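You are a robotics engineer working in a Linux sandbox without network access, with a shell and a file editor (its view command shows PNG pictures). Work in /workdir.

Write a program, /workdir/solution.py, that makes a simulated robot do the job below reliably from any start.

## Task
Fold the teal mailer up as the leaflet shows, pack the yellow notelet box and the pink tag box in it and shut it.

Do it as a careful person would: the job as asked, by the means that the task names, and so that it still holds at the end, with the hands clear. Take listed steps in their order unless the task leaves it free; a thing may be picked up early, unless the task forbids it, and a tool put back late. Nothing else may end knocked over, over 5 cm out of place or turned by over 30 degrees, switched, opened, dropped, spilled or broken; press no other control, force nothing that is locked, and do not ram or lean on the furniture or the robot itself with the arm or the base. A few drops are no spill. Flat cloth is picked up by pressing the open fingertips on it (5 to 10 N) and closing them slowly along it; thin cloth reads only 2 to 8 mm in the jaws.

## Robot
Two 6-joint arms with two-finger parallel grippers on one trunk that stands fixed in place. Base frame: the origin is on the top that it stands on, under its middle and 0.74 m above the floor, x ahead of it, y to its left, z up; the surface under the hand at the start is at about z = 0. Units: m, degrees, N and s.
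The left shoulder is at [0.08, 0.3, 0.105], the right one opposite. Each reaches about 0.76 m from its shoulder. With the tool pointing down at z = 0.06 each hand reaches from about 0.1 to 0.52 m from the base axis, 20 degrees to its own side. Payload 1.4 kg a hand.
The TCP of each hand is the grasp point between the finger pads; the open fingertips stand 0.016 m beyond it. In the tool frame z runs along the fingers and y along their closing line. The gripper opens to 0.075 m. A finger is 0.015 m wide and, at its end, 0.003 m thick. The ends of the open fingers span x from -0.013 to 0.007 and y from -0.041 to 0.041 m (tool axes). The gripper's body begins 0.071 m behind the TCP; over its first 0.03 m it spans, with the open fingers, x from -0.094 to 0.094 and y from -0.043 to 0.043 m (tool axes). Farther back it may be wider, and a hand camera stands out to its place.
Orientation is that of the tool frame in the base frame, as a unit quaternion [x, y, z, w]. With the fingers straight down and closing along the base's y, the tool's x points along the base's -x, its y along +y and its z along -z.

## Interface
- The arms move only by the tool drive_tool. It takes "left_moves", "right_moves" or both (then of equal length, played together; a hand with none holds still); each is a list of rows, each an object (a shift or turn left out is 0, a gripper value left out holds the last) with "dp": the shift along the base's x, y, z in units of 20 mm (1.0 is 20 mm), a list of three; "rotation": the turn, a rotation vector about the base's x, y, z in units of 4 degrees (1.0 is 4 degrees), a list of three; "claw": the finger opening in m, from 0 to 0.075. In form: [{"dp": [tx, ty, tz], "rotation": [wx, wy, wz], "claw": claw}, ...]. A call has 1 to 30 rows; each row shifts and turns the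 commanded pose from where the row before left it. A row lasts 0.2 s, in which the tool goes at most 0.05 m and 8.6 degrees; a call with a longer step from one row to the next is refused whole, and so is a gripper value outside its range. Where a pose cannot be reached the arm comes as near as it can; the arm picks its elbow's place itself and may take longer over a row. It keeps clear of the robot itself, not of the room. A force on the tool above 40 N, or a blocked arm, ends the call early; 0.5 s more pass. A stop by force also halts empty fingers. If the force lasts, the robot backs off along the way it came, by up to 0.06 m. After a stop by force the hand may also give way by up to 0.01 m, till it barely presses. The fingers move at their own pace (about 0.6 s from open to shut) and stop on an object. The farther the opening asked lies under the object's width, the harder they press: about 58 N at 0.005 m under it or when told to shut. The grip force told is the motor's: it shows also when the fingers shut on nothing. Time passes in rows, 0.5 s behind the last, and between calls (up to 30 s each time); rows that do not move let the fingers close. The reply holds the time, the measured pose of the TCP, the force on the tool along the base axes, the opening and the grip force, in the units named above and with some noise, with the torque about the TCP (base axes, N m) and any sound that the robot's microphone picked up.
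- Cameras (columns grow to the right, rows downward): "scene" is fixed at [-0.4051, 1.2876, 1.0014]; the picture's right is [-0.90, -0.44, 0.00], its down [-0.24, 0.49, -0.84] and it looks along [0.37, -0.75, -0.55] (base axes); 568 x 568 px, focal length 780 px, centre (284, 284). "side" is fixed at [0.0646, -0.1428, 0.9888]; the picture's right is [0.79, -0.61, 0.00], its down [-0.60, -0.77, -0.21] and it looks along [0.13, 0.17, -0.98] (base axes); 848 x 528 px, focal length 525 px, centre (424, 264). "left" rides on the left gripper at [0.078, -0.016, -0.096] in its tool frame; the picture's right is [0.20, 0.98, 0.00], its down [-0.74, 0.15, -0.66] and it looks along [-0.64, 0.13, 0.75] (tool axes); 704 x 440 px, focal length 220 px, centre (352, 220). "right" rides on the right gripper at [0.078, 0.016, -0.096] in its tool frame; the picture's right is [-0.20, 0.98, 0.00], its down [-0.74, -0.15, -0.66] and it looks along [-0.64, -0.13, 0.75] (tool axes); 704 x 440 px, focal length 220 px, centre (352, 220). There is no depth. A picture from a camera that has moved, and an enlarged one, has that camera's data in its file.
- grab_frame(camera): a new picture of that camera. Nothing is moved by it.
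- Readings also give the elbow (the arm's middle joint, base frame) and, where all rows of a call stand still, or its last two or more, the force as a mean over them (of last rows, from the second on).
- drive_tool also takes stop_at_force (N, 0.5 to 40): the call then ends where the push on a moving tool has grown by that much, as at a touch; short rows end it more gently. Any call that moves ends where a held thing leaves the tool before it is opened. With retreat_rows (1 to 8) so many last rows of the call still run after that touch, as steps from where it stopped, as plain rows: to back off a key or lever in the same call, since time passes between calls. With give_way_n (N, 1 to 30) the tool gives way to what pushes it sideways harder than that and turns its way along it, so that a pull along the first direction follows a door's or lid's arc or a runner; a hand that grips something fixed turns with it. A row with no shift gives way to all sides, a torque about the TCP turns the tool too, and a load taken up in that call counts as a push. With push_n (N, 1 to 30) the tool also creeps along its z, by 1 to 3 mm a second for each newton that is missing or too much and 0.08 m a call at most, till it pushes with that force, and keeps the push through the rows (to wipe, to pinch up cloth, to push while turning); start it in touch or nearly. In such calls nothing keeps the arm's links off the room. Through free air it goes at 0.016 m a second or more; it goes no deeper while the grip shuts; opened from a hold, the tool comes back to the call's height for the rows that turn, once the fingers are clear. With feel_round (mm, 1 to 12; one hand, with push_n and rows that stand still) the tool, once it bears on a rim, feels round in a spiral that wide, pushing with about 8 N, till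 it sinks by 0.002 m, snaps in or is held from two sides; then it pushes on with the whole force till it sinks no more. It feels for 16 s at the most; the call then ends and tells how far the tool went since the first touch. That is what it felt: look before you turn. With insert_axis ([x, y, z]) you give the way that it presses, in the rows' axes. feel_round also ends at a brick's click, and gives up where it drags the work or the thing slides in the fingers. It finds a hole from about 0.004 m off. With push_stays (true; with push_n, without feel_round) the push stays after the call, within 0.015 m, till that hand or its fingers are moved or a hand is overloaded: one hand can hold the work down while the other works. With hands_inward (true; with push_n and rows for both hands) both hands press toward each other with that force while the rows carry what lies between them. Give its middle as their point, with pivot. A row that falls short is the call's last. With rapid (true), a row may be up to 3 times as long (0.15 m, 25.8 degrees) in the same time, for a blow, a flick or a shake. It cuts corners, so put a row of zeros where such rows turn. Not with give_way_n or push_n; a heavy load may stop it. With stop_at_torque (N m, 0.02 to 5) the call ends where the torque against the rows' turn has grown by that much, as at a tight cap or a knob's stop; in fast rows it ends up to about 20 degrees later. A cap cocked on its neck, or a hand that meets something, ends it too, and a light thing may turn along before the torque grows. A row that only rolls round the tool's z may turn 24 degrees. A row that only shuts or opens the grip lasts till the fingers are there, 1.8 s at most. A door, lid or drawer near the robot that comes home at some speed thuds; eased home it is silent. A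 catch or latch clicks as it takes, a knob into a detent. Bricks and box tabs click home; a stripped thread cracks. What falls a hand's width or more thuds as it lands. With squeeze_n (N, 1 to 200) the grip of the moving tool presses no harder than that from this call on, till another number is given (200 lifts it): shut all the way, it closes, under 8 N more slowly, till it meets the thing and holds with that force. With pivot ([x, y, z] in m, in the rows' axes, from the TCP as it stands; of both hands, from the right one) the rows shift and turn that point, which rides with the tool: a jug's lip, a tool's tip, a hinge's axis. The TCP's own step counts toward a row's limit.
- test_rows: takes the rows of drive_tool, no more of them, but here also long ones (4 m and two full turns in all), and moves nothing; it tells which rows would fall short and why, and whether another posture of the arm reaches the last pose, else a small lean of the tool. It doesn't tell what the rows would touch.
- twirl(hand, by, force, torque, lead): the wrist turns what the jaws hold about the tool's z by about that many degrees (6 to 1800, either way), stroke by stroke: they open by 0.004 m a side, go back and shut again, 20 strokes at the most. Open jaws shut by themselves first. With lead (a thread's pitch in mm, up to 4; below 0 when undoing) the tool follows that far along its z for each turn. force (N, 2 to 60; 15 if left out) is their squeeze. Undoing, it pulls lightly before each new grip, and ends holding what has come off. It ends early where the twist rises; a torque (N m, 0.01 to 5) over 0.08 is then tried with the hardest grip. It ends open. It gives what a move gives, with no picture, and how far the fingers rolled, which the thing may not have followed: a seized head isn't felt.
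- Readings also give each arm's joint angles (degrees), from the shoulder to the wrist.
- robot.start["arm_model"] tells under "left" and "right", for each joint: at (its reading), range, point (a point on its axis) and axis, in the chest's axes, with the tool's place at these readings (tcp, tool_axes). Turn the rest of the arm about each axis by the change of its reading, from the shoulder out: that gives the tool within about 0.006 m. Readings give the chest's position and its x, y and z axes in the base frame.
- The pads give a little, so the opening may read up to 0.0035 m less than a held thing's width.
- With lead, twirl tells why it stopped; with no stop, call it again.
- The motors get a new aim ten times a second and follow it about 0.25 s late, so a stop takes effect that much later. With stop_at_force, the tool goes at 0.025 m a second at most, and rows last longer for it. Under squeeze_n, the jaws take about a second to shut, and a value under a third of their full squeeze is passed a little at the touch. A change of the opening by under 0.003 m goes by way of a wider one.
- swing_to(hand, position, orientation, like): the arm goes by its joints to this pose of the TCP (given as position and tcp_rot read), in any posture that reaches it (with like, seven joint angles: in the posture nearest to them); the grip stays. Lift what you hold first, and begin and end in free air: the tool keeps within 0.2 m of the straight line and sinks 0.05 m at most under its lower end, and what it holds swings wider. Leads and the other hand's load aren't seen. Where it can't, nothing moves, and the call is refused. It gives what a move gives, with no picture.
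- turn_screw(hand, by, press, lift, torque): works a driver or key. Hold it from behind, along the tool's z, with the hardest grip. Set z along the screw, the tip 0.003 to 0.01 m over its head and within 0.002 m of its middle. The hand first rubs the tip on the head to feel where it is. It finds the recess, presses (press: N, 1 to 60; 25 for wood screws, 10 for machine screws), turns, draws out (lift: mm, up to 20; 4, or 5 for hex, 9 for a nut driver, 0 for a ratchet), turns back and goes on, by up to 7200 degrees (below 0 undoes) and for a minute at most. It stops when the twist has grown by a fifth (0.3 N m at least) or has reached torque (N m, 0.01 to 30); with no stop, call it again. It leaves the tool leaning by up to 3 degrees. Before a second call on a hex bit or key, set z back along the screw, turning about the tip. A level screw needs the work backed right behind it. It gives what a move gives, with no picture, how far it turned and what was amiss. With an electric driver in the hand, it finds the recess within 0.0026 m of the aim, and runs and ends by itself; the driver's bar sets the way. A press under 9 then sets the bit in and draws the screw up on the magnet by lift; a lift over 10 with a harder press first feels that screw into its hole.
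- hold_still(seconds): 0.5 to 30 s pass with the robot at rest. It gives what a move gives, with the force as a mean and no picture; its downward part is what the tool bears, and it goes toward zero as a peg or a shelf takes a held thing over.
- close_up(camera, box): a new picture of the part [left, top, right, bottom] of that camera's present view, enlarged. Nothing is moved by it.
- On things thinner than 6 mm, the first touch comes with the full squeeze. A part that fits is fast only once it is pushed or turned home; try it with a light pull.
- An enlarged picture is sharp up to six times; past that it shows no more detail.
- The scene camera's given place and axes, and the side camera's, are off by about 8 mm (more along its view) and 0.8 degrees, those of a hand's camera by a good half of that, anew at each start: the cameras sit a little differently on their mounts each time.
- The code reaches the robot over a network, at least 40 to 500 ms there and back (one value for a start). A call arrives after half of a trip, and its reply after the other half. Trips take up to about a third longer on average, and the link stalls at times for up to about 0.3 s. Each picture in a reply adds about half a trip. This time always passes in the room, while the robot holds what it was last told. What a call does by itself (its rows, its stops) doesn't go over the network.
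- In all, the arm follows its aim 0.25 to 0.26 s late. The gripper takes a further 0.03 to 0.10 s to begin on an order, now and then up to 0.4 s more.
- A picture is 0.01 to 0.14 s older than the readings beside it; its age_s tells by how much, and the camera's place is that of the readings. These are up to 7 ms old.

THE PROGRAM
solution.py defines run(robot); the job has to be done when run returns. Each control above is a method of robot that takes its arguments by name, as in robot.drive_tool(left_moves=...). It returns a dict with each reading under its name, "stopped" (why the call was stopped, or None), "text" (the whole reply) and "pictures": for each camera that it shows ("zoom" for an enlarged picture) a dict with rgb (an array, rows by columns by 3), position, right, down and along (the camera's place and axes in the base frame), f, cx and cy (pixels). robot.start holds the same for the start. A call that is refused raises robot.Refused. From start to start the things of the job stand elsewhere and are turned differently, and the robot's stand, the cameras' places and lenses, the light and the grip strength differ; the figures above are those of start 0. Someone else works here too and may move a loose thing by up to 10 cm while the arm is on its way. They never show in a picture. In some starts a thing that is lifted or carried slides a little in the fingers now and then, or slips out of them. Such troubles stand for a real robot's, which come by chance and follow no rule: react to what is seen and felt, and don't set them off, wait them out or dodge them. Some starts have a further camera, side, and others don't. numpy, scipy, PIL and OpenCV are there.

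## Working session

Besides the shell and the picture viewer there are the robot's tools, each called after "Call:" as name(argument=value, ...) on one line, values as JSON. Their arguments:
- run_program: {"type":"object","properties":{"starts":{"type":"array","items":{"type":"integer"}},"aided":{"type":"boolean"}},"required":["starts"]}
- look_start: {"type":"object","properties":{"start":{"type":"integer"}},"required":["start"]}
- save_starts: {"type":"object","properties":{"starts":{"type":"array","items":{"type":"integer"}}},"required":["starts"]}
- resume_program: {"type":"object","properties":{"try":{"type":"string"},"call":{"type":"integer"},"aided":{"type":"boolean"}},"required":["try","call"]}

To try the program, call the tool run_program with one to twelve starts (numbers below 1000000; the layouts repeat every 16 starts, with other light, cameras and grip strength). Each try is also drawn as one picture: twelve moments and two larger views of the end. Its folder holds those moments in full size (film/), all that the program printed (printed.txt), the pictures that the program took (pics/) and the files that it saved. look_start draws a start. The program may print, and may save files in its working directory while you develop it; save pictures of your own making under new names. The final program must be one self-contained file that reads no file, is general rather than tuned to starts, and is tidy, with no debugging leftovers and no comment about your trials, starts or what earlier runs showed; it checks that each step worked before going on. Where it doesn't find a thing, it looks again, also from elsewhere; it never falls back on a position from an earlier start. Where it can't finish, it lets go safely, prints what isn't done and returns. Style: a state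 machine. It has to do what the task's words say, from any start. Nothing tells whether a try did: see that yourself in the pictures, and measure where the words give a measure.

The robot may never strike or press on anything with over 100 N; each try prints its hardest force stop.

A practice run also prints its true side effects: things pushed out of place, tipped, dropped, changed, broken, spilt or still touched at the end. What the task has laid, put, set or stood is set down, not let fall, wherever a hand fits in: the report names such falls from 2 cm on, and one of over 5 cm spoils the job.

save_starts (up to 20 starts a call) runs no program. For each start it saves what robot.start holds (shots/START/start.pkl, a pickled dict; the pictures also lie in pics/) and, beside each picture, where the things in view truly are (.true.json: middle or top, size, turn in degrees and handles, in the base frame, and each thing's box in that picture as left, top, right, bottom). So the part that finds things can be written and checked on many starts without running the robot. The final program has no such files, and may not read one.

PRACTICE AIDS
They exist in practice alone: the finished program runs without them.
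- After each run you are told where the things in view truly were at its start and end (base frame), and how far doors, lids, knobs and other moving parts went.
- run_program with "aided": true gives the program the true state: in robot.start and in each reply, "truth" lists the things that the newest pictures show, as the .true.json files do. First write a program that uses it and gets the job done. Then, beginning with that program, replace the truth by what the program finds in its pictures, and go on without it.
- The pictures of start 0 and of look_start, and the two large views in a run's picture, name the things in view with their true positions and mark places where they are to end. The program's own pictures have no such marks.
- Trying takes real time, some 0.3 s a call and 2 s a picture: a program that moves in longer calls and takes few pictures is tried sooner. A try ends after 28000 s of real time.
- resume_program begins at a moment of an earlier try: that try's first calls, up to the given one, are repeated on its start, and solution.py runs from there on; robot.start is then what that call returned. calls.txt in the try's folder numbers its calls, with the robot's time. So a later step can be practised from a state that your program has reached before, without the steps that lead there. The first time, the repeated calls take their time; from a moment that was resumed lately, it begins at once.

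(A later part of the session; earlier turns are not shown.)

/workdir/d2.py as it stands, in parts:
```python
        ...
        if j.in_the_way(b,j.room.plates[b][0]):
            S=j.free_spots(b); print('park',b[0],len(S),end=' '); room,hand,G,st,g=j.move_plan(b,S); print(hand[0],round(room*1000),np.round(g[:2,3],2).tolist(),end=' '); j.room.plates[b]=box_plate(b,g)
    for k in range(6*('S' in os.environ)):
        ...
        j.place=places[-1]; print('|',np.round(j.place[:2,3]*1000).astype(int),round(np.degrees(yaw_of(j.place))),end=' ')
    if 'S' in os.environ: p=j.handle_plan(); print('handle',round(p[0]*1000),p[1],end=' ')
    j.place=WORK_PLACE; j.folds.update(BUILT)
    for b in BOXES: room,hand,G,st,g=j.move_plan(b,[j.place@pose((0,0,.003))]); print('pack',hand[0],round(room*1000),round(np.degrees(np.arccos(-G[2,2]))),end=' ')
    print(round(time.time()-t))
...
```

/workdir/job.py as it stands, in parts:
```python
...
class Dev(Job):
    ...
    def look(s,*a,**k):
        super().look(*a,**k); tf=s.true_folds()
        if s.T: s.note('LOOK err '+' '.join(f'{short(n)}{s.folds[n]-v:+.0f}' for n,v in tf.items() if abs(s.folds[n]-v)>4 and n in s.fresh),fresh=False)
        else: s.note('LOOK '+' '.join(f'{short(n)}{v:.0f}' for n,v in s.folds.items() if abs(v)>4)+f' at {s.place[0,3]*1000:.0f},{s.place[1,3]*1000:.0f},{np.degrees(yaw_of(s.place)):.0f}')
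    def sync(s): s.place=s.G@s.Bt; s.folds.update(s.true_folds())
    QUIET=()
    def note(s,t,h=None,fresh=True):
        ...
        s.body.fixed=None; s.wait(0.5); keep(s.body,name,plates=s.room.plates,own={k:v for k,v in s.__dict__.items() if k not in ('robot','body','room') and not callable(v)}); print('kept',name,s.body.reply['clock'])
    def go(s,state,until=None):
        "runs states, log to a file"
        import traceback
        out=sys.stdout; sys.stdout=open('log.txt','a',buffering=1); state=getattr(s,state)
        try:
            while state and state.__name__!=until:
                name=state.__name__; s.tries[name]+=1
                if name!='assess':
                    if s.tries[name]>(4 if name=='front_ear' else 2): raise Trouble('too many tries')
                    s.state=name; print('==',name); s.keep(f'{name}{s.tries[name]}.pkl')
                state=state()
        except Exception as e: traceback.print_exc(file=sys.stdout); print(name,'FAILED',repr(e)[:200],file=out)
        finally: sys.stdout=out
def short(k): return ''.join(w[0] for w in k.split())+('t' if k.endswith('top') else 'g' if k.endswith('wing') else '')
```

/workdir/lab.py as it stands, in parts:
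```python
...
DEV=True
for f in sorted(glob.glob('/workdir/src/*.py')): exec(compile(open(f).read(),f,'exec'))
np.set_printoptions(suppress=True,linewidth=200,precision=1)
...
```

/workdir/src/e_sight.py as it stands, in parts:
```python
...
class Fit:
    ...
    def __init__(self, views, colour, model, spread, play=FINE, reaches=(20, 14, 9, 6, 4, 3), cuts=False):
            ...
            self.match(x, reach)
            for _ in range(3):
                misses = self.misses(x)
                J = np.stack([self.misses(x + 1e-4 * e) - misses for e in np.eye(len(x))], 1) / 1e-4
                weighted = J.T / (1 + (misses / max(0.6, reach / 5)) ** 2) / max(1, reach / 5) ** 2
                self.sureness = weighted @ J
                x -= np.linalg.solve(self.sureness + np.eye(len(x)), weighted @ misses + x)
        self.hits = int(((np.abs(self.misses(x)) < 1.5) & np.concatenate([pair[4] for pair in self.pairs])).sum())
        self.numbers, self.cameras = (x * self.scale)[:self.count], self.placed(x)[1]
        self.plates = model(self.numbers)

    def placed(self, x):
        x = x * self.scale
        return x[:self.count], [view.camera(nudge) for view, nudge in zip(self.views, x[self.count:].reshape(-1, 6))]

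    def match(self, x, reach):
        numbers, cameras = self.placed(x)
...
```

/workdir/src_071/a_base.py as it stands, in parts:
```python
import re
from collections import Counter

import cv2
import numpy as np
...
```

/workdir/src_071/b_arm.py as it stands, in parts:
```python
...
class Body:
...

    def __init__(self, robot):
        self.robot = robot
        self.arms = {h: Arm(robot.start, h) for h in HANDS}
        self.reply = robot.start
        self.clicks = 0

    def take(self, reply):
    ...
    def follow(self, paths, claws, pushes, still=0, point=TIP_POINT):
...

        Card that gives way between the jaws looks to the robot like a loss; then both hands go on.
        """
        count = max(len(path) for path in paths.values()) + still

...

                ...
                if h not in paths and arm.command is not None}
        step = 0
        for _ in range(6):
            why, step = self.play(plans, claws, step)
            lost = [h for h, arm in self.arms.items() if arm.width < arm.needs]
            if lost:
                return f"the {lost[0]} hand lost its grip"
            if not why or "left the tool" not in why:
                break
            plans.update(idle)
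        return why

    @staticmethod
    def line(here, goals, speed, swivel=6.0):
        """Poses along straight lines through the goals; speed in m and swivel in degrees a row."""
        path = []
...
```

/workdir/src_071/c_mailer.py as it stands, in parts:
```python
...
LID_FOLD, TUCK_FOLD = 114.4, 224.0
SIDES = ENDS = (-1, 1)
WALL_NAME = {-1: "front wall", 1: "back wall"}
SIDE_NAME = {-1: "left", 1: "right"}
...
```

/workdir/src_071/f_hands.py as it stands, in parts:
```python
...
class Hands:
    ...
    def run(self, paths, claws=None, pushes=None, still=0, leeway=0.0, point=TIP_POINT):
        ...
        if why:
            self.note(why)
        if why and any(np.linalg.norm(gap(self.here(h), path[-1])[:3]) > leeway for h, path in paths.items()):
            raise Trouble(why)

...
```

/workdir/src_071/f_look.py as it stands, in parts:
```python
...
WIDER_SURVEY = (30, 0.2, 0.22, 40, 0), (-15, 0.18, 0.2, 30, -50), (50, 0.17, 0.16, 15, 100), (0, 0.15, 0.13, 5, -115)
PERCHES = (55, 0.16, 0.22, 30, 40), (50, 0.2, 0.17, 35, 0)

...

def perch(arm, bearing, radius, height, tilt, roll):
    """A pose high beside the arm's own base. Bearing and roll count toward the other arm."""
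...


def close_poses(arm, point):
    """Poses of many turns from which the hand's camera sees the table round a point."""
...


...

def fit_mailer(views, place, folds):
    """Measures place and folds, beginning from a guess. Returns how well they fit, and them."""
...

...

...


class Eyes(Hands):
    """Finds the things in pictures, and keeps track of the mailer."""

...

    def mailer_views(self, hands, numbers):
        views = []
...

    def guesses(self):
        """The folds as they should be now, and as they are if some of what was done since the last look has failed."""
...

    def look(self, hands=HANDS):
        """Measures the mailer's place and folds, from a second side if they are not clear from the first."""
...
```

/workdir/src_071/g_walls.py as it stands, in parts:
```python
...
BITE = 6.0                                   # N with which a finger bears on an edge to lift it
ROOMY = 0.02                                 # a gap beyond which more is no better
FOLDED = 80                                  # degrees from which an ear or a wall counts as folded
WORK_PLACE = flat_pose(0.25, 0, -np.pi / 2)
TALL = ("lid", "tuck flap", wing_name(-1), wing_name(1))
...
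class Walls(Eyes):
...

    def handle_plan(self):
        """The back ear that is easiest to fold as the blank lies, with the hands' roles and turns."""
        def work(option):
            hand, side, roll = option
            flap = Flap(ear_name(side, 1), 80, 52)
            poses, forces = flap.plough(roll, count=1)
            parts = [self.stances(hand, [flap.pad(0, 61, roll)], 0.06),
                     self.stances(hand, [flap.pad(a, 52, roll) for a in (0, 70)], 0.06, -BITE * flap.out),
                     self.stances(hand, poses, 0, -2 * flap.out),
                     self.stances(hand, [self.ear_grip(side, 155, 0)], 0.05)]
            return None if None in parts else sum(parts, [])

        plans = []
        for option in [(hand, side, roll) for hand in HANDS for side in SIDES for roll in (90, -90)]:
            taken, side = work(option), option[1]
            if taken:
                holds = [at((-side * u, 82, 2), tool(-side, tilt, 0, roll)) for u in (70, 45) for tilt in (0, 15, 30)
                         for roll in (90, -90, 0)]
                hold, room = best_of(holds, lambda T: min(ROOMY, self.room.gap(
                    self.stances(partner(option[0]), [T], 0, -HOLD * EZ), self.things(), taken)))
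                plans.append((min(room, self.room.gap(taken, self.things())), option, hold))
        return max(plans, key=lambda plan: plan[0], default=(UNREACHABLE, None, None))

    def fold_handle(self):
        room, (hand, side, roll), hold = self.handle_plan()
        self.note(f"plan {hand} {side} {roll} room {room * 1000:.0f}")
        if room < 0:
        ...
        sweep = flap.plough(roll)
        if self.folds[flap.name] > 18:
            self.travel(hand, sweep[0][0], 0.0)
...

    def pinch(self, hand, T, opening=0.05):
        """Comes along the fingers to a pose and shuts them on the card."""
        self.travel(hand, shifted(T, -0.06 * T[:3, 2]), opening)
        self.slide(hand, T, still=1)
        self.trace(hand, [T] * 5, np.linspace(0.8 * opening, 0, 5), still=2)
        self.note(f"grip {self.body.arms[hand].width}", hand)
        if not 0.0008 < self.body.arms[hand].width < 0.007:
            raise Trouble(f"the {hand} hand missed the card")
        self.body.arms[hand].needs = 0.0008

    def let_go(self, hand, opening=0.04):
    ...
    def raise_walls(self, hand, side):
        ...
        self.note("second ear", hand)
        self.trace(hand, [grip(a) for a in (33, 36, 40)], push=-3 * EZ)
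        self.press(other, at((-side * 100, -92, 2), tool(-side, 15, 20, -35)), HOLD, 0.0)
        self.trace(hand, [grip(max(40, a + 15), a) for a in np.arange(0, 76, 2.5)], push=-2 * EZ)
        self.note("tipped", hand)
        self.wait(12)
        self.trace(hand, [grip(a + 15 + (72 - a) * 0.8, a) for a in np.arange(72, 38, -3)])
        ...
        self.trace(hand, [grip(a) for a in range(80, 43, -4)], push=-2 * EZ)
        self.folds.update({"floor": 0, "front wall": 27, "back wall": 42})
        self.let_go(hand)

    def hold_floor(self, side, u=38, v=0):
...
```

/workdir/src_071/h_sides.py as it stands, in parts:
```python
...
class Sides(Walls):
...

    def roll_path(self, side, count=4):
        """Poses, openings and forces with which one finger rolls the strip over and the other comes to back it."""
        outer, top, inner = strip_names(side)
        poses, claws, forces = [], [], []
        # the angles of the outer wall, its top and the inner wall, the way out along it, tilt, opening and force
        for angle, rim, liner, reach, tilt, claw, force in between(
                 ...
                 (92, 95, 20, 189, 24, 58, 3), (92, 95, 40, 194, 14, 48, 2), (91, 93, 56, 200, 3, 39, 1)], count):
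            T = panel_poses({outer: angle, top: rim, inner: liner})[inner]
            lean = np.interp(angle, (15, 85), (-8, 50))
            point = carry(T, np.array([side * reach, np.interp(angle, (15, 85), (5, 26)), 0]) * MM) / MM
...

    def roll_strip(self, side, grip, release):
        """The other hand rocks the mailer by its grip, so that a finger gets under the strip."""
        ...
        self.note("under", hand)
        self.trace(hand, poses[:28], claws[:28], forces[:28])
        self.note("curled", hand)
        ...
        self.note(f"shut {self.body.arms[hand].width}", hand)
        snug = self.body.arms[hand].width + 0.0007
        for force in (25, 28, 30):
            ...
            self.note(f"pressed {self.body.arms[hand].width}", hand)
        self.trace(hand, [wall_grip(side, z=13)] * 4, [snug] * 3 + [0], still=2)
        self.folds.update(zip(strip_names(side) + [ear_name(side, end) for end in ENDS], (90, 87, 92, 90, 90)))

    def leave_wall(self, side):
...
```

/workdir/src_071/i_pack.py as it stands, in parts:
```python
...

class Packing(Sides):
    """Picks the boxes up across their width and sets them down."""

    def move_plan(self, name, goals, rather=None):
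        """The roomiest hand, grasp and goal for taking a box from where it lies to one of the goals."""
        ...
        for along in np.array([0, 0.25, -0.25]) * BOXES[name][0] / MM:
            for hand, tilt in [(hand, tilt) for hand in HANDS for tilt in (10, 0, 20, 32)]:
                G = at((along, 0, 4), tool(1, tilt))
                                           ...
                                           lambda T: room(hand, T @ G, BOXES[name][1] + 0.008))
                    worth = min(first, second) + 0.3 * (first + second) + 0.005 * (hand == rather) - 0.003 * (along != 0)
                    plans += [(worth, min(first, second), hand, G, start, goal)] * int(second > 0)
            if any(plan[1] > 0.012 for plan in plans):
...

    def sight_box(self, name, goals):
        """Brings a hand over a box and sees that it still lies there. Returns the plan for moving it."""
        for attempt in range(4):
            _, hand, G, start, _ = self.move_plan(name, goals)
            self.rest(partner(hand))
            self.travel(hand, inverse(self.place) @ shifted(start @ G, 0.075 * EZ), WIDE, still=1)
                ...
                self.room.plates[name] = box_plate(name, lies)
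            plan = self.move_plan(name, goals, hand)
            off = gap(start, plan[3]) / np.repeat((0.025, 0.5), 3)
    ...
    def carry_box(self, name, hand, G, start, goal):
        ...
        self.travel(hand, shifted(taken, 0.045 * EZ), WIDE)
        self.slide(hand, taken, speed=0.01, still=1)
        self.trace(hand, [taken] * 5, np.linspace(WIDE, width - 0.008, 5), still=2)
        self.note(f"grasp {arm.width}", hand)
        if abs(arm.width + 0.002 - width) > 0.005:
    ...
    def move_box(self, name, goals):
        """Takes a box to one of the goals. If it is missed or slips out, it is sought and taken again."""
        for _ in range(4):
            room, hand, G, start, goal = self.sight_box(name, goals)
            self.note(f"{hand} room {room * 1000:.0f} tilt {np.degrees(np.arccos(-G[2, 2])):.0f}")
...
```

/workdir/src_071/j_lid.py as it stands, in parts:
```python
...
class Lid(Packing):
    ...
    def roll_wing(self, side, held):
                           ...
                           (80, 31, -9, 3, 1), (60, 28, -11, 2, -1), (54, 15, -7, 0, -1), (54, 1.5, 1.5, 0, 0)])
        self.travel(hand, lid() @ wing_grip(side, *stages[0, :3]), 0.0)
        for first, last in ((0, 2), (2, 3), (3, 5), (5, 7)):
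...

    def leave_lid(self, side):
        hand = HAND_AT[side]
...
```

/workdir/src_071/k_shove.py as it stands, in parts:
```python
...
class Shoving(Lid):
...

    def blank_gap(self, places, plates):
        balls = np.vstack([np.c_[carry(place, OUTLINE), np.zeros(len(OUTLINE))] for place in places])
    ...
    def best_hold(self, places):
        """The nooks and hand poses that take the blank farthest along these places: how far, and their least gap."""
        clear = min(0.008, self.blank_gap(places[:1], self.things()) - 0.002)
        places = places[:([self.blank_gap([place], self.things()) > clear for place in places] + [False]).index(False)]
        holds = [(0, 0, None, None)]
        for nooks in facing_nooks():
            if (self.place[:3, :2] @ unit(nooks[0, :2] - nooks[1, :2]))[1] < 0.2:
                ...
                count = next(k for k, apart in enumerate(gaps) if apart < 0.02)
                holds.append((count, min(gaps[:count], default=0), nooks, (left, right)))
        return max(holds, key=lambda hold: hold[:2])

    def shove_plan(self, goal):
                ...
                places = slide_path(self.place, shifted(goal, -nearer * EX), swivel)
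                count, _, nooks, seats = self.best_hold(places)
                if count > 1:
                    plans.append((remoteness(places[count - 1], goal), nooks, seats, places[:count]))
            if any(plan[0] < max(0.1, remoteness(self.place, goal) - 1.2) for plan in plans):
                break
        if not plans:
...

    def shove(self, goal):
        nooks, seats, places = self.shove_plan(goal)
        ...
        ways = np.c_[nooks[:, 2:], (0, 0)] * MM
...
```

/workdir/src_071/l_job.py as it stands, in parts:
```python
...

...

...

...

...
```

```bash
cd /workdir; cat > ed.py <<'E'
def sub(f,a,b):
    p='/workdir/src/'+f; s=open(p).read(); assert s.count(a)==1,(f,a[:60],s.count(a)); open(p,'w').write(s.replace(a,b))
def cut(f,a,z,b):
    "replace from a up to (not including) z"
    p='/workdir/src/'+f; s=open(p).read(); assert s.count(a)==1,(f,a[:60],s.count(a)); i=s.index(a); k=s.index(z,i+1) if z else len(s); open(p,'w').write(s[:i]+b+s[k:])
E
python - <<'E'
from ed import *
# arms
sub('b_arm.py','''        Card that gives way between the jaws looks to the robot like a loss; then both hands go on.
''','''        Card that gives way between the jaws looks to the robot like a loss; then both hands go on.
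        So they do after a row that falls short.
''')
cut('b_arm.py','        step = 0\n        for _ in range(6):','    @staticmethod','''        step = 0
        for _ in range(10):
            why, step = self.play(plans, claws, step)
            lost = [h for h, arm in self.arms.items() if arm.width < arm.needs]
            if lost:
                return f"the {lost[0]} hand lost its grip"
            if why and "out of reach" in why and step + 1 < count:
                step += 1
            elif not why or "left the tool" not in why:
                break
            plans.update(idle)
        return why

''')
# looking
sub('f_look.py','PERCHES = (55, 0.16, 0.22, 30, 40), (50, 0.2, 0.17, 35, 0)','PERCHES = (55, 0.16, 0.22, 30, 40), (25, 0.25, 0.19, 20, 72, 30)')
cut('f_look.py','def perch(','def close_poses','''def perch(arm, bearing, radius, height, tilt, roll, nod=0):
    """A pose high beside the arm's own base. Bearing and roll count toward the other arm."""
    inward = -np.sign(arm.foot[1])
    Z = turn(EZ, inward * bearing)
    return pose(arm.foot + radius * Z @ EX + height * EZ,
                Z @ turn(EY, -tilt) @ turn(EZ, inward * roll) @ turn(EY, -nod) @ facing(-EZ, -EX))


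''')
cut('f_look.py','def fit_mailer(','class Eyes','''def rolled_folds(side):
    """The folds on one side once its strip is rolled over the ears."""
    return dict(zip(strip_names(side) + [ear_name(side, end) for end in ENDS], (90, 87, 92, 90, 90)))


def fit_mailer(views, place, folds):
    """Measures place and folds, beginning from a guess. Returns how well they fit, and them.

    A side wall that stands upright by itself is latched.
    """
    def latched(angles):
        return {name: angle for side in SIDES if angles[strip_names(side)[0]] > FOLDED
                for name, angle in rolled_folds(side).items()}

    free = [name for name in list(PANELS)[1:] if name not in latched(folds) or "outer" in name]

    def state(x):
        return place @ flat_pose(*x[:3]), {**folds, **{name: folds[name] + d for name, d in zip(free, x[3:])}}

    spread = [0.012, 0.012, 0.08] + [10 if abs(folds[name]) > 8 else 3 for name in free]
    fit = Fit(views, "teal", lambda x: mailer_plates(*state(x)), spread, reaches=(30, 20, 14, 9, 6, 4, 3), cuts=True)
    place, folds = state(fit.numbers)
    return fit, place, {**folds, **latched(folds)}


''')
cut('f_look.py','    def mailer_views(','    def guesses','''    def mailer_views(self, perches):
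        """One view for each hand."""
        views = []
        for (hand, arm), numbers in zip(self.body.arms.items(), perches):
            views += self.views_from(hand, [perch(arm, *numbers)])
            self.rest(hand)
        return views

''')
cut('f_look.py','    def look(self, hands=HANDS)',None,'''    def look(self):
        """Measures the mailer's place and folds, from more sides while they are in doubt. Returns the views."""
        views = []
        for count, perches in enumerate((PERCHES, PERCHES[::-1], SURVEY[1:3])):
            views += self.mailer_views(perches)
            for moved in (False, True) if views else ():
                guess = likeliest_place(views, self.place, self.folds) if moved else self.place
                fits = [fit_mailer(views, guess, folds) for folds in self.guesses()]
                worths = [f[0].worth() + 4 * len(views) * (f is fits[0]) for f in fits]
                fit, place, folds = fits[np.argmax(worths)]
                self.note(f"fit {fit.hits}/{fit.wanted} {[int(w - worths[0]) for w in worths[1:]]}")
                if fit.hits > 80 and fit.share() > 0.72:
                    rivals = [f[2] for f, worth in zip(fits, worths) if worth > max(worths) - 20]
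                    if count == 0 and any(abs(rival[name] - folds[name]) > 70 for rival in rivals for name in PANELS):
                        break
                    self.place, self.folds, self.measured = place, folds, dict(folds)
                    return views
        raise Trouble("the mailer cannot be made out")
''')
sub('g_walls.py','FOLDED = 80                                  # degrees from which an ear or a wall counts as folded\n','')
sub('c_mailer.py','SIDES = ENDS = (-1, 1)\n','FOLDED = 77                                  # degrees from which an ear or a wall counts as folded\nSIDES = ENDS = (-1, 1)\n')
# walls
cut('g_walls.py','    def handle_plan(self):','        flap = Flap(ear_name(side, 1), 80, 52)\n        self.rest(hand)','''    def handle_plan(self):
        """The back ear that is easiest to fold as the blank lies: the room, its side, the hand's roll and the hold."""
        plans = [(UNREACHABLE, 0, 0, None)]
        for side, roll in [(side, roll) for side in SIDES for roll in (90, -90)]:
            hand, flap = HAND_AT[side], Flap(ear_name(side, 1), 80, 52)
            parts = [self.stances(hand, [flap.pad(0, 61, roll)], 0.06),
                     self.stances(hand, [flap.pad(a, 52, roll) for a in (0, 70)], 0.06, -BITE * flap.out),
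                     self.stances(hand, flap.plough(roll, count=1)[0], 0, -2 * flap.out),
                     self.stances(hand, [self.ear_grip(side, 155, 0)], 0.05)]
            if None in parts:
                continue
            taken = sum(parts, [])
            holds = [at((-side * u, 82, 2), tool(-side, tilt, 0, twist)) for u in (70, 45) for tilt in (0, 15, 30)
                     for twist in (90, -90, 0)]
            hold, room = best_of(holds, lambda T: min(ROOMY, self.room.gap(
                self.stances(partner(hand), [T], 0, -HOLD * EZ), self.things(), taken)))
            plans.append((min(room, self.room.gap(taken, self.things())), side, roll, hold))
        return max(plans, key=lambda plan: plan[0])

    def fold_handle(self):
        room, side, roll, hold = self.handle_plan()
        self.note(f"plan {side} {roll} room {room * 1000:.0f}")
        if room < 0:
            raise Trouble("the hands have no room at the back ears")
        hand = HAND_AT[side]
''')
sub('g_walls.py','''        self.trace(hand, [grip(a) for a in (33, 36, 40)], push=-3 * EZ)
        self.press(other,''','''        self.trace(hand, [grip(a) for a in (33, 36, 40)], push=-3 * EZ)
        if self.folds["front wall"] >= LIFTED:
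            self.folds["back wall"] = self.measured["back wall"]
            return
        self.press(other,''')
sub('g_walls.py','''        self.folds.update({"floor": 0, "front wall": 27, "back wall": 42})
        self.let_go(hand)
''','''        self.folds.update({"floor": 0, "front wall": 27, "back wall": 42})
''')
sub('g_walls.py','ROOMY = 0.02 ','LIFTED = 16                                  # degrees from which a finger gets under a flap\nROOMY = 0.02 ')
sub('g_walls.py','if self.folds[flap.name] > 18:','if self.folds[flap.name] > LIFTED:')
sub('g_walls.py','''    def pinch(self, hand, T, opening=0.05):
        """Comes along the fingers to a pose and shuts them on the card."""
        self.travel(hand, shifted(T, -0.06 * T[:3, 2]), opening)
        self.slide(hand, T, still=1)
        self.trace(hand, [T] * 5, np.linspace(0.8 * opening, 0, 5), still=2)
        self.note(f"grip {self.body.arms[hand].width}", hand)
        if not 0.0008 < self.body.arms[hand].width < 0.007:
            raise Trouble(f"the {hand} hand missed the card")
        self.body.arms[hand].needs = 0.0008
''','''    def holds(self, hand, layers):
        """Whether the jaws have that many layers of card between them."""
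        return -2.3 < self.body.arms[hand].width / MM - layers * CARD < 3

    def pinch(self, hand, T, opening=0.05, layers=1, ways=None):
        """Comes to a pose along the fingers, or by other shifts (mm) from it, and shuts them on the card."""
        first, *others = [shifted(T, way * MM) for way in np.array(ways or [-60 * T[:3, 2]])]
        self.travel(hand, first, opening)
        self.slide(hand, *others, T, still=1)
        self.trace(hand, [T] * 5, np.linspace(0.8 * opening, 0, 5), still=2)
        self.note(f"grip {self.body.arms[hand].width}", hand)
        if not self.holds(hand, layers):
            raise Trouble(f"the {hand} hand missed the card")
        self.body.arms[hand].needs = 0.0007
''')
# sides
sub('h_sides.py','''    def roll_path(self''','''    def hold_side_wall(self, side):
        """Pinches a finished side wall. Returns the grip."""
        grip = wall_grip(side, z=15)
        self.pinch(HAND_AT[side], grip, 0.034, 3, [(0, -35, 70), (0, -20, 35)])
        return grip

    def roll_path(self''')
sub('h_sides.py','''            T = panel_poses({outer: angle, top: rim, inner: liner})[inner]
''','''            angle, rim, liner = np.maximum((angle, rim, liner), sprung)
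            T = panel_poses({outer: angle, top: rim, inner: liner})[inner]
''')
sub('h_sides.py','''        poses, claws, forces = [], [], []
''','''        sprung = np.array([self.folds[name] for name in (outer, top, inner)]) * (self.folds[outer] > LIFTED)
        poses, claws, forces = [], [], []
''')
cut('h_sides.py','    def roll_strip(','        self.trace(hand, poses[:28]','''    def get_under(self, side, grip):
        """The other hand rocks the mailer by its grip, so that a finger gets under the flat strip."""
        hand, holder, under = HAND_AT[side], HAND_AT[-side], tool(side, 42, -8, 90)
        self.travel(hand, at((side * 228, 5, 14), under), 0.0)
        self.trace(holder, [rocked(side, a) @ grip for a in (2, 4, 6, 8, 10, 10)], push=-2 * EZ)
        self.note("rocked", holder)
        self.slide(hand, at((side * 195, 5, 10), under), speed=0.01)
        self.trace(holder, [rocked(side, a) @ grip for a in (8, 6, 4, 2, 0, 0)], push=np.outer((2, 3, 4, 5, 7, 7), -EZ))
        self.note("under", hand)

    def roll_strip(self, side, grip, release):
        """Rolls the strip over while the other hand holds the mailer, and presses it until its tabs click."""
        hand, clicks = HAND_AT[side], self.body.clicks
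        poses, claws, forces = self.roll_path(side)
        if self.folds[strip_names(side)[0]] > LIFTED:
            self.travel(hand, shifted(poses[0], (side * 0.025, 0, 0.01)), 0.0)
            self.slide(hand, poses[0], speed=0.008)
        else:
            self.get_under(side, grip)
        self.folds.update(rolled_folds(side))
''')
sub('h_sides.py','''        snug = self.body''','''        if not self.holds(hand, 3):
            raise Trouble(f"the {SIDE_NAME[side]} strip did not roll over the ears")
        snug = self.body''')
sub('h_sides.py','''        self.trace(hand, [wall_grip(side, z=13)] * 4, [snug] * 3 + [0], still=2)
        self.folds.update(zip(strip_names(side) + [ear_name(side, end) for end in ENDS], (90, 87, 92, 90, 90)))
''','''        self.trace(hand, [wall_grip(side, z=13)] * 3)
''')
# boxes
sub('i_pack.py','def move_plan(self, name, goals, rather=None):','def move_plan(self, name, goals, tried, rather=None):')
sub('i_pack.py','for tilt in (10, 0, 20, 32)]:','for tilt in (10, 0, 20, 32, -12)]:')
sub('i_pack.py','''                    worth = min(first, second) + 0.3 * (first + second) + 0.005 * (hand == rather) - 0.003 * (along != 0)
''','''                    worth = (min(first, second) + 0.3 * (first + second) + 0.005 * (hand == rather) - 0.003 * (along != 0) -
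                             0.008 * sum(hand == other and np.allclose(G, grasp) for other, grasp in tried))
''')
sub('i_pack.py','def sight_box(self, name, goals):','def sight_box(self, name, goals, tried):')
sub('i_pack.py','self.move_plan(name, goals)\n','self.move_plan(name, goals, tried)\n')
sub('i_pack.py','self.move_plan(name, goals, hand)','self.move_plan(name, goals, tried, hand)')
sub('i_pack.py','''        self.slide(hand, taken, speed=0.01, still=1)
        self.trace(hand, [taken] * 5, np.linspace(WIDE, width - 0.008, 5), still=2)
''','''        self.slide(hand, taken, speed=0.01, still=1, leeway=0.008)
        self.trace(hand, [taken] * 5, np.linspace(WIDE, width - 0.008, 5), still=2, leeway=0.01)
''')
cut('i_pack.py','        for _ in range(4):\n            room,',None,'''        tried = []
        for _ in range(4):
            if tried or name not in self.room.plates:
                self.find_boxes([name], [])
            room, hand, G, start, goal = self.sight_box(name, goals, tried)
            self.note(f"{hand} room {room * 1000:.0f} tilt {np.degrees(np.arccos(-G[2, 2])):.0f}")
            tried.append((hand, G))
            try:
                self.carry_box(name, hand, G, start, goal)
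                return
            except Trouble as trouble:
                print(trouble)
            finally:
                self.body.arms[hand].load = Arm.load
                self.leave(hand, (0, 0, max(10, 70 - self.tip(hand)[2])), claw=BOXES[name][1] + 0.009)
        raise Trouble(f"the {name} could not be moved")

    def pack(self, name):
        self.move_box(name, [self.place @ pose((0, 0.001, stack_height(name)))])
        del self.room.plates[name]

    def lies_inside(self, name, views):
        """Whether the views show the box's colour in the mailer, over at least a quarter of its top."""
        seen = table_map(views, name.split()[0], stack_height(name) + BOXES[name][2])
        cells = np.stack(np.meshgrid(MAP_X, MAP_Y, [0], indexing="ij"), -1)[seen[..., None] > 0]
        inside = (np.abs(carry(inverse(self.place), cells)[:, :2]) < (0.08, 0.055)).all(1)
        self.note(f"inside {inside.sum() * CELL ** 2 / BOXES[name][:2].prod():.2f}")
        return inside.sum() * CELL ** 2 > 0.25 * BOXES[name][:2].prod()
''')
sub('i_pack.py','class Packing(Sides):','''def stack_height(name):
    """How high a box lies in the mailer, on those that go in before it."""
    return CARD * MM + sum(size[2] for size in list(BOXES.values())[:list(BOXES).index(name)])


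class Packing(Sides):''')
# lid
cut('j_lid.py','        self.travel(hand, lid() @ wing_grip(side, *stages[0, :3]), 0.0)','    def leave_lid','''        for _ in range(3):
            self.travel(hand, lid() @ wing_grip(side, *stages[0, :3]), 0.0)
            for first, last in ((0, 2), (2, 3), (3, 5), (5, 7)):
                steps, T = between(stages[first:last + 1], 4), lid()
                self.trace(hand, [T @ wing_grip(side, *step[:3]) for step in steps], (steps[:, 1] - steps[:, 2]) * MM,
                           np.c_[-side * steps[:, 3], np.zeros(len(steps)), steps[:, 4]] @ T[:3, :3].T)
            self.trace(hand, [lid() @ wing_grip(side)] * 2, [0, 0], still=1)
            self.note(f"width {self.body.arms[hand].width}", hand)
            if self.holds(hand, 2):
                self.folds[wing_name(side)] = 172
                return inverse(lid()) @ self.here(hand)
            self.leave_lid(side)
        raise Trouble(f"the {wing_name(side)} did not fold")

''')
# shoving
sub('k_shove.py','''        holds = [(0, 0, None, None)]
''','''        holds = [(-np.inf, 0, 0, None, None)]
''')
sub('k_shove.py','''                holds.append((count, min(gaps[:count], default=0), nooks, (left, right)))
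        return max(holds, key=lambda hold: hold[:2])
''','''                if count > 1:
                    holds.append((count - 2.5 * self.slips[nooks.tobytes()], min(gaps[:count]), count, nooks, (left, right)))
        return max(holds, key=lambda hold: hold[:2])[2:]
''')
sub('k_shove.py','"""The nooks and hand poses that take the blank farthest along these places: how far, and their least gap."""','"""The hold that takes the blank farthest along these places: how far, its nooks and the hands\' poses."""')
sub('k_shove.py','count, _, nooks, seats = self.best_hold(places)','count, nooks, seats = self.best_hold(places)')
sub('k_shove.py','''    def blank_gap(self''','''    def __init__(self, robot):
        super().__init__(robot)
        self.table = None                    # its least and greatest x and y
        self.slips = Counter()               # how often the blank got away from each pair of nooks

    def blank_gap(self''')
sub('k_shove.py','''    def shove(self, goal):
        nooks, seats, places = self.shove_plan(goal)
''','''    def shove(self, nooks, seats, places):
''')
sub('k_shove.py','''            pushes[hand] = squeeze + SCRAPE * (0.85 * steps / (np.linalg.norm(steps, axis=1, keepdims=True) + MM) - EZ)
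''','''            steps /= np.linalg.norm(steps, axis=1, keepdims=True) + MM
            bearing = [SCRAPE + np.linalg.norm(force) * abs(digging(stance, self.place[:3, :3] @ force))
                       for stance, force in zip(self.stances(hand, paths[hand]), squeeze)]
            pushes[hand] = squeeze + np.c_[bearing] * (0.85 * steps - EZ)
''')
# job
cut('l_job.py','class Job(Shoving):','    def survey','''PATIENCE = {"assess": 60, "bring": 14, "front_ear": 6, "side_wall": 6, "fill": 5}


class Job(Shoving):
    """A state machine: each state does one step, sees how it went and returns the state to go on with."""

    def __init__(self, robot):
        super().__init__(robot)
        self.tries = Counter()
        self.goal = None                     # where the flat blank is to lie
        self.packed = []

    def work(self):
        state = self.survey
        while state:
            state = self.attempt(state)
        self.free_hands()
        missing = self.missing()
        print("Not done: " + "; ".join(missing) + "." if missing else "The mailer is folded, packed and shut.")

    def attempt(self, state):
        """Runs a state, unless it has had all its tries. After trouble the hands let go and things are looked at anew."""
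        name = state.__name__
        self.tries[name] += 1
        if self.tries[name] > PATIENCE.get(name, 3):
            return None
        try:
            return state()
        except (Trouble, self.robot.Refused, np.linalg.LinAlgError) as trouble:
            print(f"{name}: {trouble}")
            self.free_hands()
            return state if name in ("survey", "clear", "bring", "settle") else self.assess

    def free_hands(self):
        """Opens the jaws, draws them back along the fingers and takes both hands to rest."""
        self.folds.update({name: min(angle, 100) for name, angle in self.folds.items()}, floor=0)
        for hand, arm in self.body.arms.items():
            arm.load, arm.needs = Arm.load, Arm.needs
        for hand, arm in self.body.arms.items():
            try:
                if np.abs(gap(self.body.where(hand), rest_pose(arm))).max() > 0.03:
                    self.withdraw(hand, -45 * self.here(hand)[:3, 2], (0, 0, 25), claw=arm.width + 0.02)
                self.rest(hand)
            except (Trouble, self.robot.Refused):
                with suppress(self.robot.Refused):
                    self.body.swing(hand, rest_pose(arm))

    def missing(self):
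        walls = [name for name in PANELS if name.endswith(("ear", "front wall", "back wall", "outer wall"))]
        return ([f"the {name} is not folded" for name in walls if self.measured[name] < FOLDED] +
                [f"the {name} is not packed" for name in BOXES if name not in self.packed] +
                ["the lid is not shut"] * int(self.measured["lid"] < FOLDED))

''')
sub('a_base.py','from collections import Counter\n','from collections import Counter\nfrom contextlib import suppress\n')
sub('l_job.py','''        self.note(f"calibrated {self.calibrate(views, self.place)}")
        self.room.plates''','''        counts = self.calibrate(views, self.place)
        self.note(f"calibrated {counts}")
        self.room.plates''')
sub('l_job.py','''        for name in BOXES:
            if self.in_the_way(name, self.room''','''        self.find_boxes([name for name in BOXES if name not in self.room.plates], [])
        for name in BOXES:
            if self.in_the_way(name, self.room''')
cut('l_job.py','    def bring(self):',None,'''    def bring(self):
        """Slides the flat blank on toward lying square ahead, its lid away from the robot."""
        if remoteness(self.place, self.goal) < 0.18 + 0.02 * self.tries["bring"]:
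            return self.settle
        nooks, seats, places = self.shove_plan(self.goal)
        try:
            self.shove(nooks, seats, places)
        except Trouble as trouble:
            print(trouble)
        for hand in HANDS:
            self.rest(hand)
        self.find_again()
        if remoteness(self.place, places[-1]) > 0.3:
            self.slips[nooks.tobytes()] += 1
        else:
            self.slips.clear()
        return self.bring

    def find_again(self):
        """Measures where the flat blank has got to."""
        try:
            self.look()
        except Trouble:
            self.find_blank()
        self.folds = dict.fromkeys(PANELS, 0.0)
        self.measured = dict(self.folds)

    def settle(self):
        """Sets the arms by the blank once more, where they are going to work."""
        views = self.look_round([PERCHES[0], PERCHES[1], SURVEY[0]], carry(self.place, (0, 0.03, 0)))
        counts = self.calibrate(views, self.place)
        self.note(f"calibrated {counts}")
        if min(counts) < 4:
            self.find_again()
            return self.bring
        return self.first_ear

    def assess(self):
        """Looks at the mailer and chooses the first step that is not done."""
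        views = self.look()
        folds = self.folds
        back_ears, front_ears = ([folds[ear_name(side, end)] for side in SIDES] for end in (1, -1))
        walls = [folds[strip_names(side)[0]] for side in SIDES]
        if max(walls) < LIFTED:
            if max(back_ears) < FOLDED:
                return self.first_ear
            if min(back_ears) < FOLDED or folds["front wall"] < LIFTED or folds["back wall"] < 30:
                return self.walls
            if folds["front wall"] < 70:
                return self.front_wall
            if min(front_ears) < FOLDED:
                return self.front_ear
            if folds["front wall"] < 80:
                return self.upright
        if min(walls) < FOLDED:
            return self.side_wall
        self.packed += [name for name in BOXES if name not in self.packed + list(self.room.plates) and
                        self.lies_inside(name, views)]
        if len(self.packed) < len(BOXES):
            return self.fill
        if folds["lid"] < FOLDED:
            return self.shut
        return None if self.tries["finish"] else self.finish

    def first_ear(self):
        self.fold_handle()
        return self.assess

    def walls(self):
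        side = max(SIDES, key=lambda side: self.folds[ear_name(side, 1)])
        self.raise_walls(HAND_AT[side], side)
        self.let_go(HAND_AT[side])
        self.rest(HAND_AT[-side])
        return self.assess

    def front_wall(self):
        self.hold_floor(-1, 10, 25)
        self.crease_front(1)
        self.leave("left")
        return self.assess

    def front_ear(self):
        side = 1 if self.folds[ear_name(1, -1)] < FOLDED else -1
        self.hold_floor(-side)
        self.fold_front_ear(side)
        if side < 0:
            self.nudge_front(side)
        self.leave(HAND_AT[side])
        self.leave(HAND_AT[-side])
        return self.assess

    def upright(self):
        self.hold_floor(1)
        self.nudge_front(-1)
        for hand in HANDS:
            self.leave(hand)
        return self.assess

    def side_wall(self):
        side = 1 if self.folds[strip_names(1)[0]] < FOLDED else -1
        if self.folds[strip_names(-side)[0]] < FOLDED:
            self.roll_strip(side, self.hold_back_wall(-side), lambda: self.let_go(HAND_AT[-side], 0.02))
        else:
            self.roll_strip(side, self.hold_side_wall(-side), lambda: self.leave_wall(-side))
        self.leave_wall(side)
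        return self.assess

    def fill(self):
        self.pack(next(name for name in BOXES if name not in self.packed))
        return self.assess

    def shut(self):
        self.roll_tuck(self.fold_wings())
        self.shut_lid()
        for hand in HANDS:
            self.rest(hand)
        return self.assess

    def finish(self):
        self.square_up()
        return self.assess


def run(robot):
    Job(robot).work()
''')
# dev harness
s=open('/workdir/job.py').read()
i=s.index('    def go(s'); k=s.index('def short')
s=s[:i]+'''    def go(s,state,until=None):
        "runs states, log to a file"
        import traceback
        out=sys.stdout; sys.stdout=open('log.txt','a',buffering=1); state=getattr(s,state); seq=[]
        try:
            while state and state.__name__!=until:
                name=state.__name__
                if name!='assess':
                    s.state=name; print('==',name); s.keep(f'{name}{s.tries[name]+1}.pkl'); seq.append(name)
                state=s.attempt(state)
            if not state: s.free_hands()
            print('END',s.missing()); print(' '.join(seq),'| missing',s.missing(),file=out)
        except Exception as e: traceback.print_exc(file=sys.stdout); print(name,'FAILED',repr(e)[:200],file=out)
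        finally: sys.stdout=out
'''+s[k:]
s=s.replace("super().look(*a,**k); tf","V=super().look(*a,**k); tf").replace("{np.degrees(yaw_of(s.place)):.0f}')\n","{np.degrees(yaw_of(s.place)):.0f}')\n        return V\n")
open('/workdir/job.py','w').write(s)
E
sed -i 's/def run(robot):\n//' lab.py; sed -i 's/j.move_plan(b,S)/j.move_plan(b,S,[])/; s/j.move_plan(b,\[j.place@pose((0,0,.003))\])/j.move_plan(b,[j.place@pose((0,0,.003))],[])/; s/p\[1\],end/p[1:3],end/' d2.py
cat solution.py; cat dry.py | head -60; python d2.py 0 1 2 3 4 5 6 7 8 9 11 12 13 14 15
```

```text
import sys; sys.path.insert(0,'/workdir')
from job import *
def run(robot): Dev(robot).go('survey')
"dry run: kinematics only, prints tight gaps"
from off import *
import inspect
class F: start={'truth':[],'clock':0}
class Dry(Dev):
    LIM=0.010
    def run(s,paths,claws=None,pushes=None,still=0,leeway=0,point=TIP_POINT):
        who='/'.join(f.function for f in inspect.stack()[1:5] if f.function not in ('trace','<module>','slide'))
        for h,path in paths.items():
            arm=s.body.arms[h]; q=arm.q; worst={}
            for k,T in enumerate(path):
                q,miss=arm.reach(s.place@T,q)
                if miss>1e-3: print('   UNREACH',who,h,k); raise Trouble('reach')
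                if claws and h in claws: c=np.atleast_1d(claws[h]); arm.claw=arm.width=float(c[min(k,len(c)-1)])
                f=np.zeros(3)
                if pushes and h in pushes: p=np.atleast_2d(pushes[h]); f=s.place[:3,:3]@p[min(k,len(p)-1)]
                S=Stance(arm,q,arm.width,f); o=s.room.now(partner(h))
                d=dict(slack=S.slack*2e-3,table=(S.true[FINGERS:,2]-S.true[FINGERS:,3]).min(),post=min(post_gap(b) for b in (S.true,S.told)),
                  base=min(base_gap(b[:HAND],arm.foot*m) for b in (S.true,S.told) for m in (1,np.array([1,-1,1]))),upper=ball_gap(S.told[:HAND],S.told[UPPER_ARM])-.003,arm=S.gap_to(o)-.003)
                for n,p in s.room.plates.items(): d[n]=plate_gap(S.true,*p)
                for n,p in zip(PANELS,s.card()): 
                    d['P:'+n]=plate_gap(S.true[FINGERS:],*p)+.004
                    if s.fingers or 'travel' in who: d['f:'+n]=plate_gap(S.true[:FINGERS],*p)+.006
                for n,v in d.items():
                    if v<s.LIM and v<worst.get(n,(9,))[0]: worst[n]=(v,k)
            arm.q=q; arm.aim=q+arm.torques(q,f)/STIFFNESS
            if worst: print('  ',who,h,len(path),' '.join(f'{n}={v*1000:.0f}@{k}' for n,(v,k) in worst.items()))
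    fingers=False
    def wait(s,t): pass
    def note(s,*a,**k):
        if "room" in a[0]: print(a[0])
    def look(s,*a,**k): pass
    def snap(s,*a,**k): pass
    def keep(s,*a,**k): pass
    def rest(s,h):
        arm=s.body.arms[h]
        if np.abs(gap(s.body.where(h),rest_pose(arm))).max()>0.03: s.travel(h,inverse(s.place)@rest_pose(arm))
def dry(state):
    j=Dry(F,state); return j
0 x 0.18 table 0.73 4 park p 4 r 20 [0.26, -0.37] pack l 14 0 pack r 14 0 1
1 x 0.15 table 0.66 4 park p 4 r 20 [0.26, -0.37] pack l 14 0 pack r 14 0 1
2 x 0.18 table 0.45 2 park p 5 r 20 [0.26, -0.37] pack l 12 0 pack r 14 0 1
3 x 0.13 table 0.69 4 park y 5 l 20 [0.26, 0.34] pack l 14 0 pack r 14 0 1
4 x 0.16 table 0.28 2 pack r 11 0 pack l 13 0 0
5 x 0.18 table 0.38 2 park y 4 r 10 [0.26, -0.37] pack r 14 0 pack l 10 0 2
6 x 0.16 table 0.7 4 pack l 14 0 pack r 14 0 0
7 x 0.18 table 0.39 2 park p 5 r 13 [0.26, -0.37] pack r 14 0 pack r 14 0 1
8 x 0.18 table 0.34 2 park p 4 l 20 [0.26, 0.37] pack r 14 0 pack l 14 0 1
9 x 0.18 table 0.45 2 park p 4 l 20 [0.26, 0.37] pack r 14 0 pack l 14 0 1
11 x 0.11 table 0.69 4 park y 5 l 20 [0.26, 0.37] pack l 14 0 pack r 14 0 1
12 x 0.15 table 0.71 4 park p 4 r 20 [0.26, -0.37] pack l 17 0 pack r 14 0 1
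13 x 0.18 table 0.34 2 park y 4 r 20 [0.26, -0.37] pack r 14 0 pack l 14 0 1
14 x 0.18 table 0.37 2 park y 4 r 1 [0.26, -0.37] pack r 14 0 pack l 10 0 1
15 x 0.18 table 0.34 2 pack r 14 0 pack l 14 0 0
```

```bash
cd /workdir; python d8.py 14:y | head -12; cat > build.py <<'E'
"joins src into solution.py without the dev notes"
import glob,re,sys,ast
head='''"""Folds the teal mailer, packs the two boxes in it and shuts it.

The hands' cameras find the flat blank and the boxes, and the blank, whose outline is known, serves to measure what the
arms' readings miss. A state machine then works through the leaflet's steps. After each step a model of the mailer is
laid on new pictures, and the first step that it does not show done comes next.
"""

'''
text=head+''.join(open(f).read() for f in sorted(glob.glob('/workdir/src/*.py')))
lines=[l for l in text.split('\n') if 'self.note(' not in l and not l.rstrip().endswith('# dev')]
text=re.sub(r'\n{4,}','\n\n\n','\n'.join(lines)); ast.parse(text)
open(sys.argv[1] if len(sys.argv)>1 else '/workdir/solution.py','w').write(text); print(len(lines),'lines; longest',max(map(len,lines)))
E
python build.py /tmp/final.py; python -m pyflakes /tmp/final.py 2>&1 | head; cat > d10.py <<'E'
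from vd import *
for f in sorted(glob.glob(f'runs/{sys.argv[1]}*/look*.pkl')):
    L=pickle.load(open(f,'rb'))
    if L['tag'][0] not in ('fill','sides','side_wall'): continue
    L,V=load_look(f); j=Job.__new__(Job); j.place=L['true']; j.note=lambda t:print(t,end=' ')
    print(f[5:],L['tag'],end=' '); print([j.lies_inside(b,V) for b in BOXES])
E
python d10.py 071
```

```text
14:y [  13. -121.] 91
   (15, 'right', 180, 0, 20, 15, 'base18 upper15')
   (12, 'right', 180, 21, 10, 15, 'slack19 post14 upper12')
   (7, 'right', 180, 32, 10, 15, 'slack17 upper7')
   (5, 'right', 180, 21, 20, 15, 'base17 upper5')
   (4, 'right', 180, -21, 20, 0, 'post4 base14 upper16')
   (4, 'right', 180, -21, 20, -15, 'post4 base13 upper7')
   (2, 'right', 180, -21, 20, 15, 'post2 base18')
   (1, 'right', 180, 0, 20, 0, 'base13 upper1')
  no lean
   (4, 'right', 180, -21, 20, 0, 'post4 base14 upper16')
   (1, 'right', 180, 0, 20, 0, 'base13 upper1')
python3.13: No module named pyflakes
071_start14/look11.pkl ['sides'] inside 0.13 inside 0.00 [np.False_, np.False_]
071_start14/look12.pkl ['sides'] inside 0.12 inside 0.00 [np.False_, np.False_]
071_start14/look13.pkl ['fill'] inside 0.88 inside 0.12 [np.True_, np.False_]
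071_start14/look14.pkl ['fill'] inside 0.24 inside 1.34 [np.False_, np.True_]
071_start4/look15.pkl ['sides'] inside 0.08 inside 0.00 [np.False_, np.False_]
071_start4/look16.pkl ['sides'] inside 0.04 inside 0.00 [np.False_, np.False_]
071_start4/look17.pkl ['fill'] inside 0.84 inside 0.17 [np.True_, np.False_]
071_start4/look18.pkl ['fill'] inside 0.24 inside 1.30 [np.False_, np.True_]Traceback (most recent call last):
  File "/workdir/build.py", line 13, in <module>
    text=re.sub(r'\n{4,}','\n\n\n','\n'.join(lines)); ast.parse(text)
                                                      ~~~~~~~~~^^^^^^
    return compile(source, filename, mode, flags,
                   _feature_version=feature_version, optimize=optimize)
  File "<unknown>", line 1042
    if why and any(np.linalg.norm(gap(self.here(h), path[-1])[:3]) > leeway for h, path in paths.items()):
    ^^
IndentationError: expected an indented block after 'if' statement on line 1041
```

```bash
cd /workdir; python - <<'E'
from ed import *
sub('f_hands.py','''        if why:
            self.note(why)
''','''        if why: self.note(why)
''')
sub('i_pack.py','over at least a quarter of its top','over a good part of its top')
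sub('i_pack.py','> 0.25 * BOXES','> 0.4 * BOXES')
sub('i_pack.py','(10, 0, 20, 32, -12)]','(10, 0, 18, 25, 33, -12)]')
E
cat > lint.py <<'E'
import ast,sys,builtins,symtable,re
src=open(sys.argv[1]).read(); top=symtable.symtable(src,'x','exec'); G={s.get_name() for s in top.get_symbols() if s.is_assigned() or s.is_imported() or s.is_namespace()}
def walk(t):
    for s in t.get_symbols():
        if s.is_global() and s.is_referenced() and s.get_name() not in G and not hasattr(builtins,s.get_name()): print('undefined',t.get_name(),s.get_name())
        if t.get_type()=='function' and s.is_local() and s.is_assigned() and not s.is_referenced() and not s.get_name().startswith('_') and not any(s.get_name() in [x.get_name() for x in c.get_symbols()] for c in t.get_children()): print('unused local',t.get_name(),s.get_name())
    for c in t.get_children(): walk(c)
walk(top); T=ast.parse(src)
defs=[n.name for n in ast.walk(T) if isinstance(n,(ast.FunctionDef,ast.ClassDef))]
for n in set(defs)|G:
    if len(re.findall(r'\b'+n+r'\b',src))<2 and not n.startswith('__'): print('unused',n)
attrs={n.attr for n in ast.walk(T) if isinstance(n,ast.Attribute) and isinstance(n.ctx,ast.Store)}|set(defs)|{t.id for c in ast.walk(T) if isinstance(c,ast.ClassDef) for b in c.body if isinstance(b,ast.Assign) for t in b.targets}
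for n in ast.walk(T):
    if isinstance(n,ast.Attribute) and isinstance(n.value,ast.Name) and n.value.id=='self' and n.attr not in attrs: print('no attr',n.attr,n.lineno)
E
python build.py /tmp/final.py; python lint.py /tmp/final.py
cat > d11.py <<'E'
"kinematic dry run through all states"
from dry import *
j=make(int(sys.argv[1])); j.__class__=Dry; del j.note; j.LIM=0.004; j.holds=lambda *a:True
j.body.swing=lambda *a:None
j.choose_place()
for b in BOXES:
    if j.in_the_way(b,j.room.plates[b][0]): j.room.plates[b]=box_plate(b,j.move_plan(b,j.free_spots(b),[])[4])
j.look=lambda:[]; j.find_again=lambda:None
while j.bring()==j.bring: j.tries['bring']+=1
for st in 'first_ear walls front_wall front_ear front_ear upright side_wall side_wall'.split():
    print(st); getattr(j,st)(); j.measured=dict(j.folds)
print('sprung'); j.folds.update(zip(strip_names(1),(45,45,50))); j.side_wall()
print('shut'); 
try: j.shut()
except Trouble as e: print(e); j.free_hands()
j.finish(); print(j.missing())
for h,a in j.body.arms.items(): print([round(j.room.gap(j.room.stances(h,[perch(a,*p)],0),j.things()+j.card())*1000) for p in PERCHES])
E
python d11.py 0
```

```text
2169 lines; longest 126
unused local follow padded
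unused local mailer_plates poses
unused local gap balls
unused local leaflet_plates score
unused local misses blank
unused local travel room
unused local close_poses across
unused local close_poses centre
unused local likeliest_place poses
unused local calibrate good
unused local find_boxes seen
unused local guesses share
unused local look guess
unused local lift_edge table
unused local move_box room
unused local fold_wings G
unused local square_up force
unused local blank_gap balls
unused local best_hold clear
unused local best_hold rights
unused local survey counts
unused local free_spots others
unused local assess views
unused local genexpr end
room [[-97, 118], [143, -63]] 7 to [0.18, -0.0] -90
first_ear
plan -1 90 room 20
walls
travel room -16
   travel/pinch/raise_walls left 9 slack=-9@8
   pinch/raise_walls left 5 slack=-3@0
   raise_walls/walls left 13 P:left back ear=-6@12
   raise_walls/walls left 10 P:left back ear=-9@7 P:lid=-27@8 P:left lid wing=-27@9 P:back wall=-9@9 P:tuck flap=-33@9
front_wall
front_ear
front_ear
upright
side_wall
side_wall
sprung
shut
   shut_lid/shut right 12 P:lid=-6@11 P:tuck flap=-4@11 P:right lid wing=-0@11
   withdraw/shut_lid/shut right 6 P:lid=-6@1 P:tuck flap=-4@1 P:right lid wing=-0@1
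['the yellow notelet box is not packed', 'the pink tag box is not packed', 'the lid is not shut']
[27, 58]
[27, 58]
```

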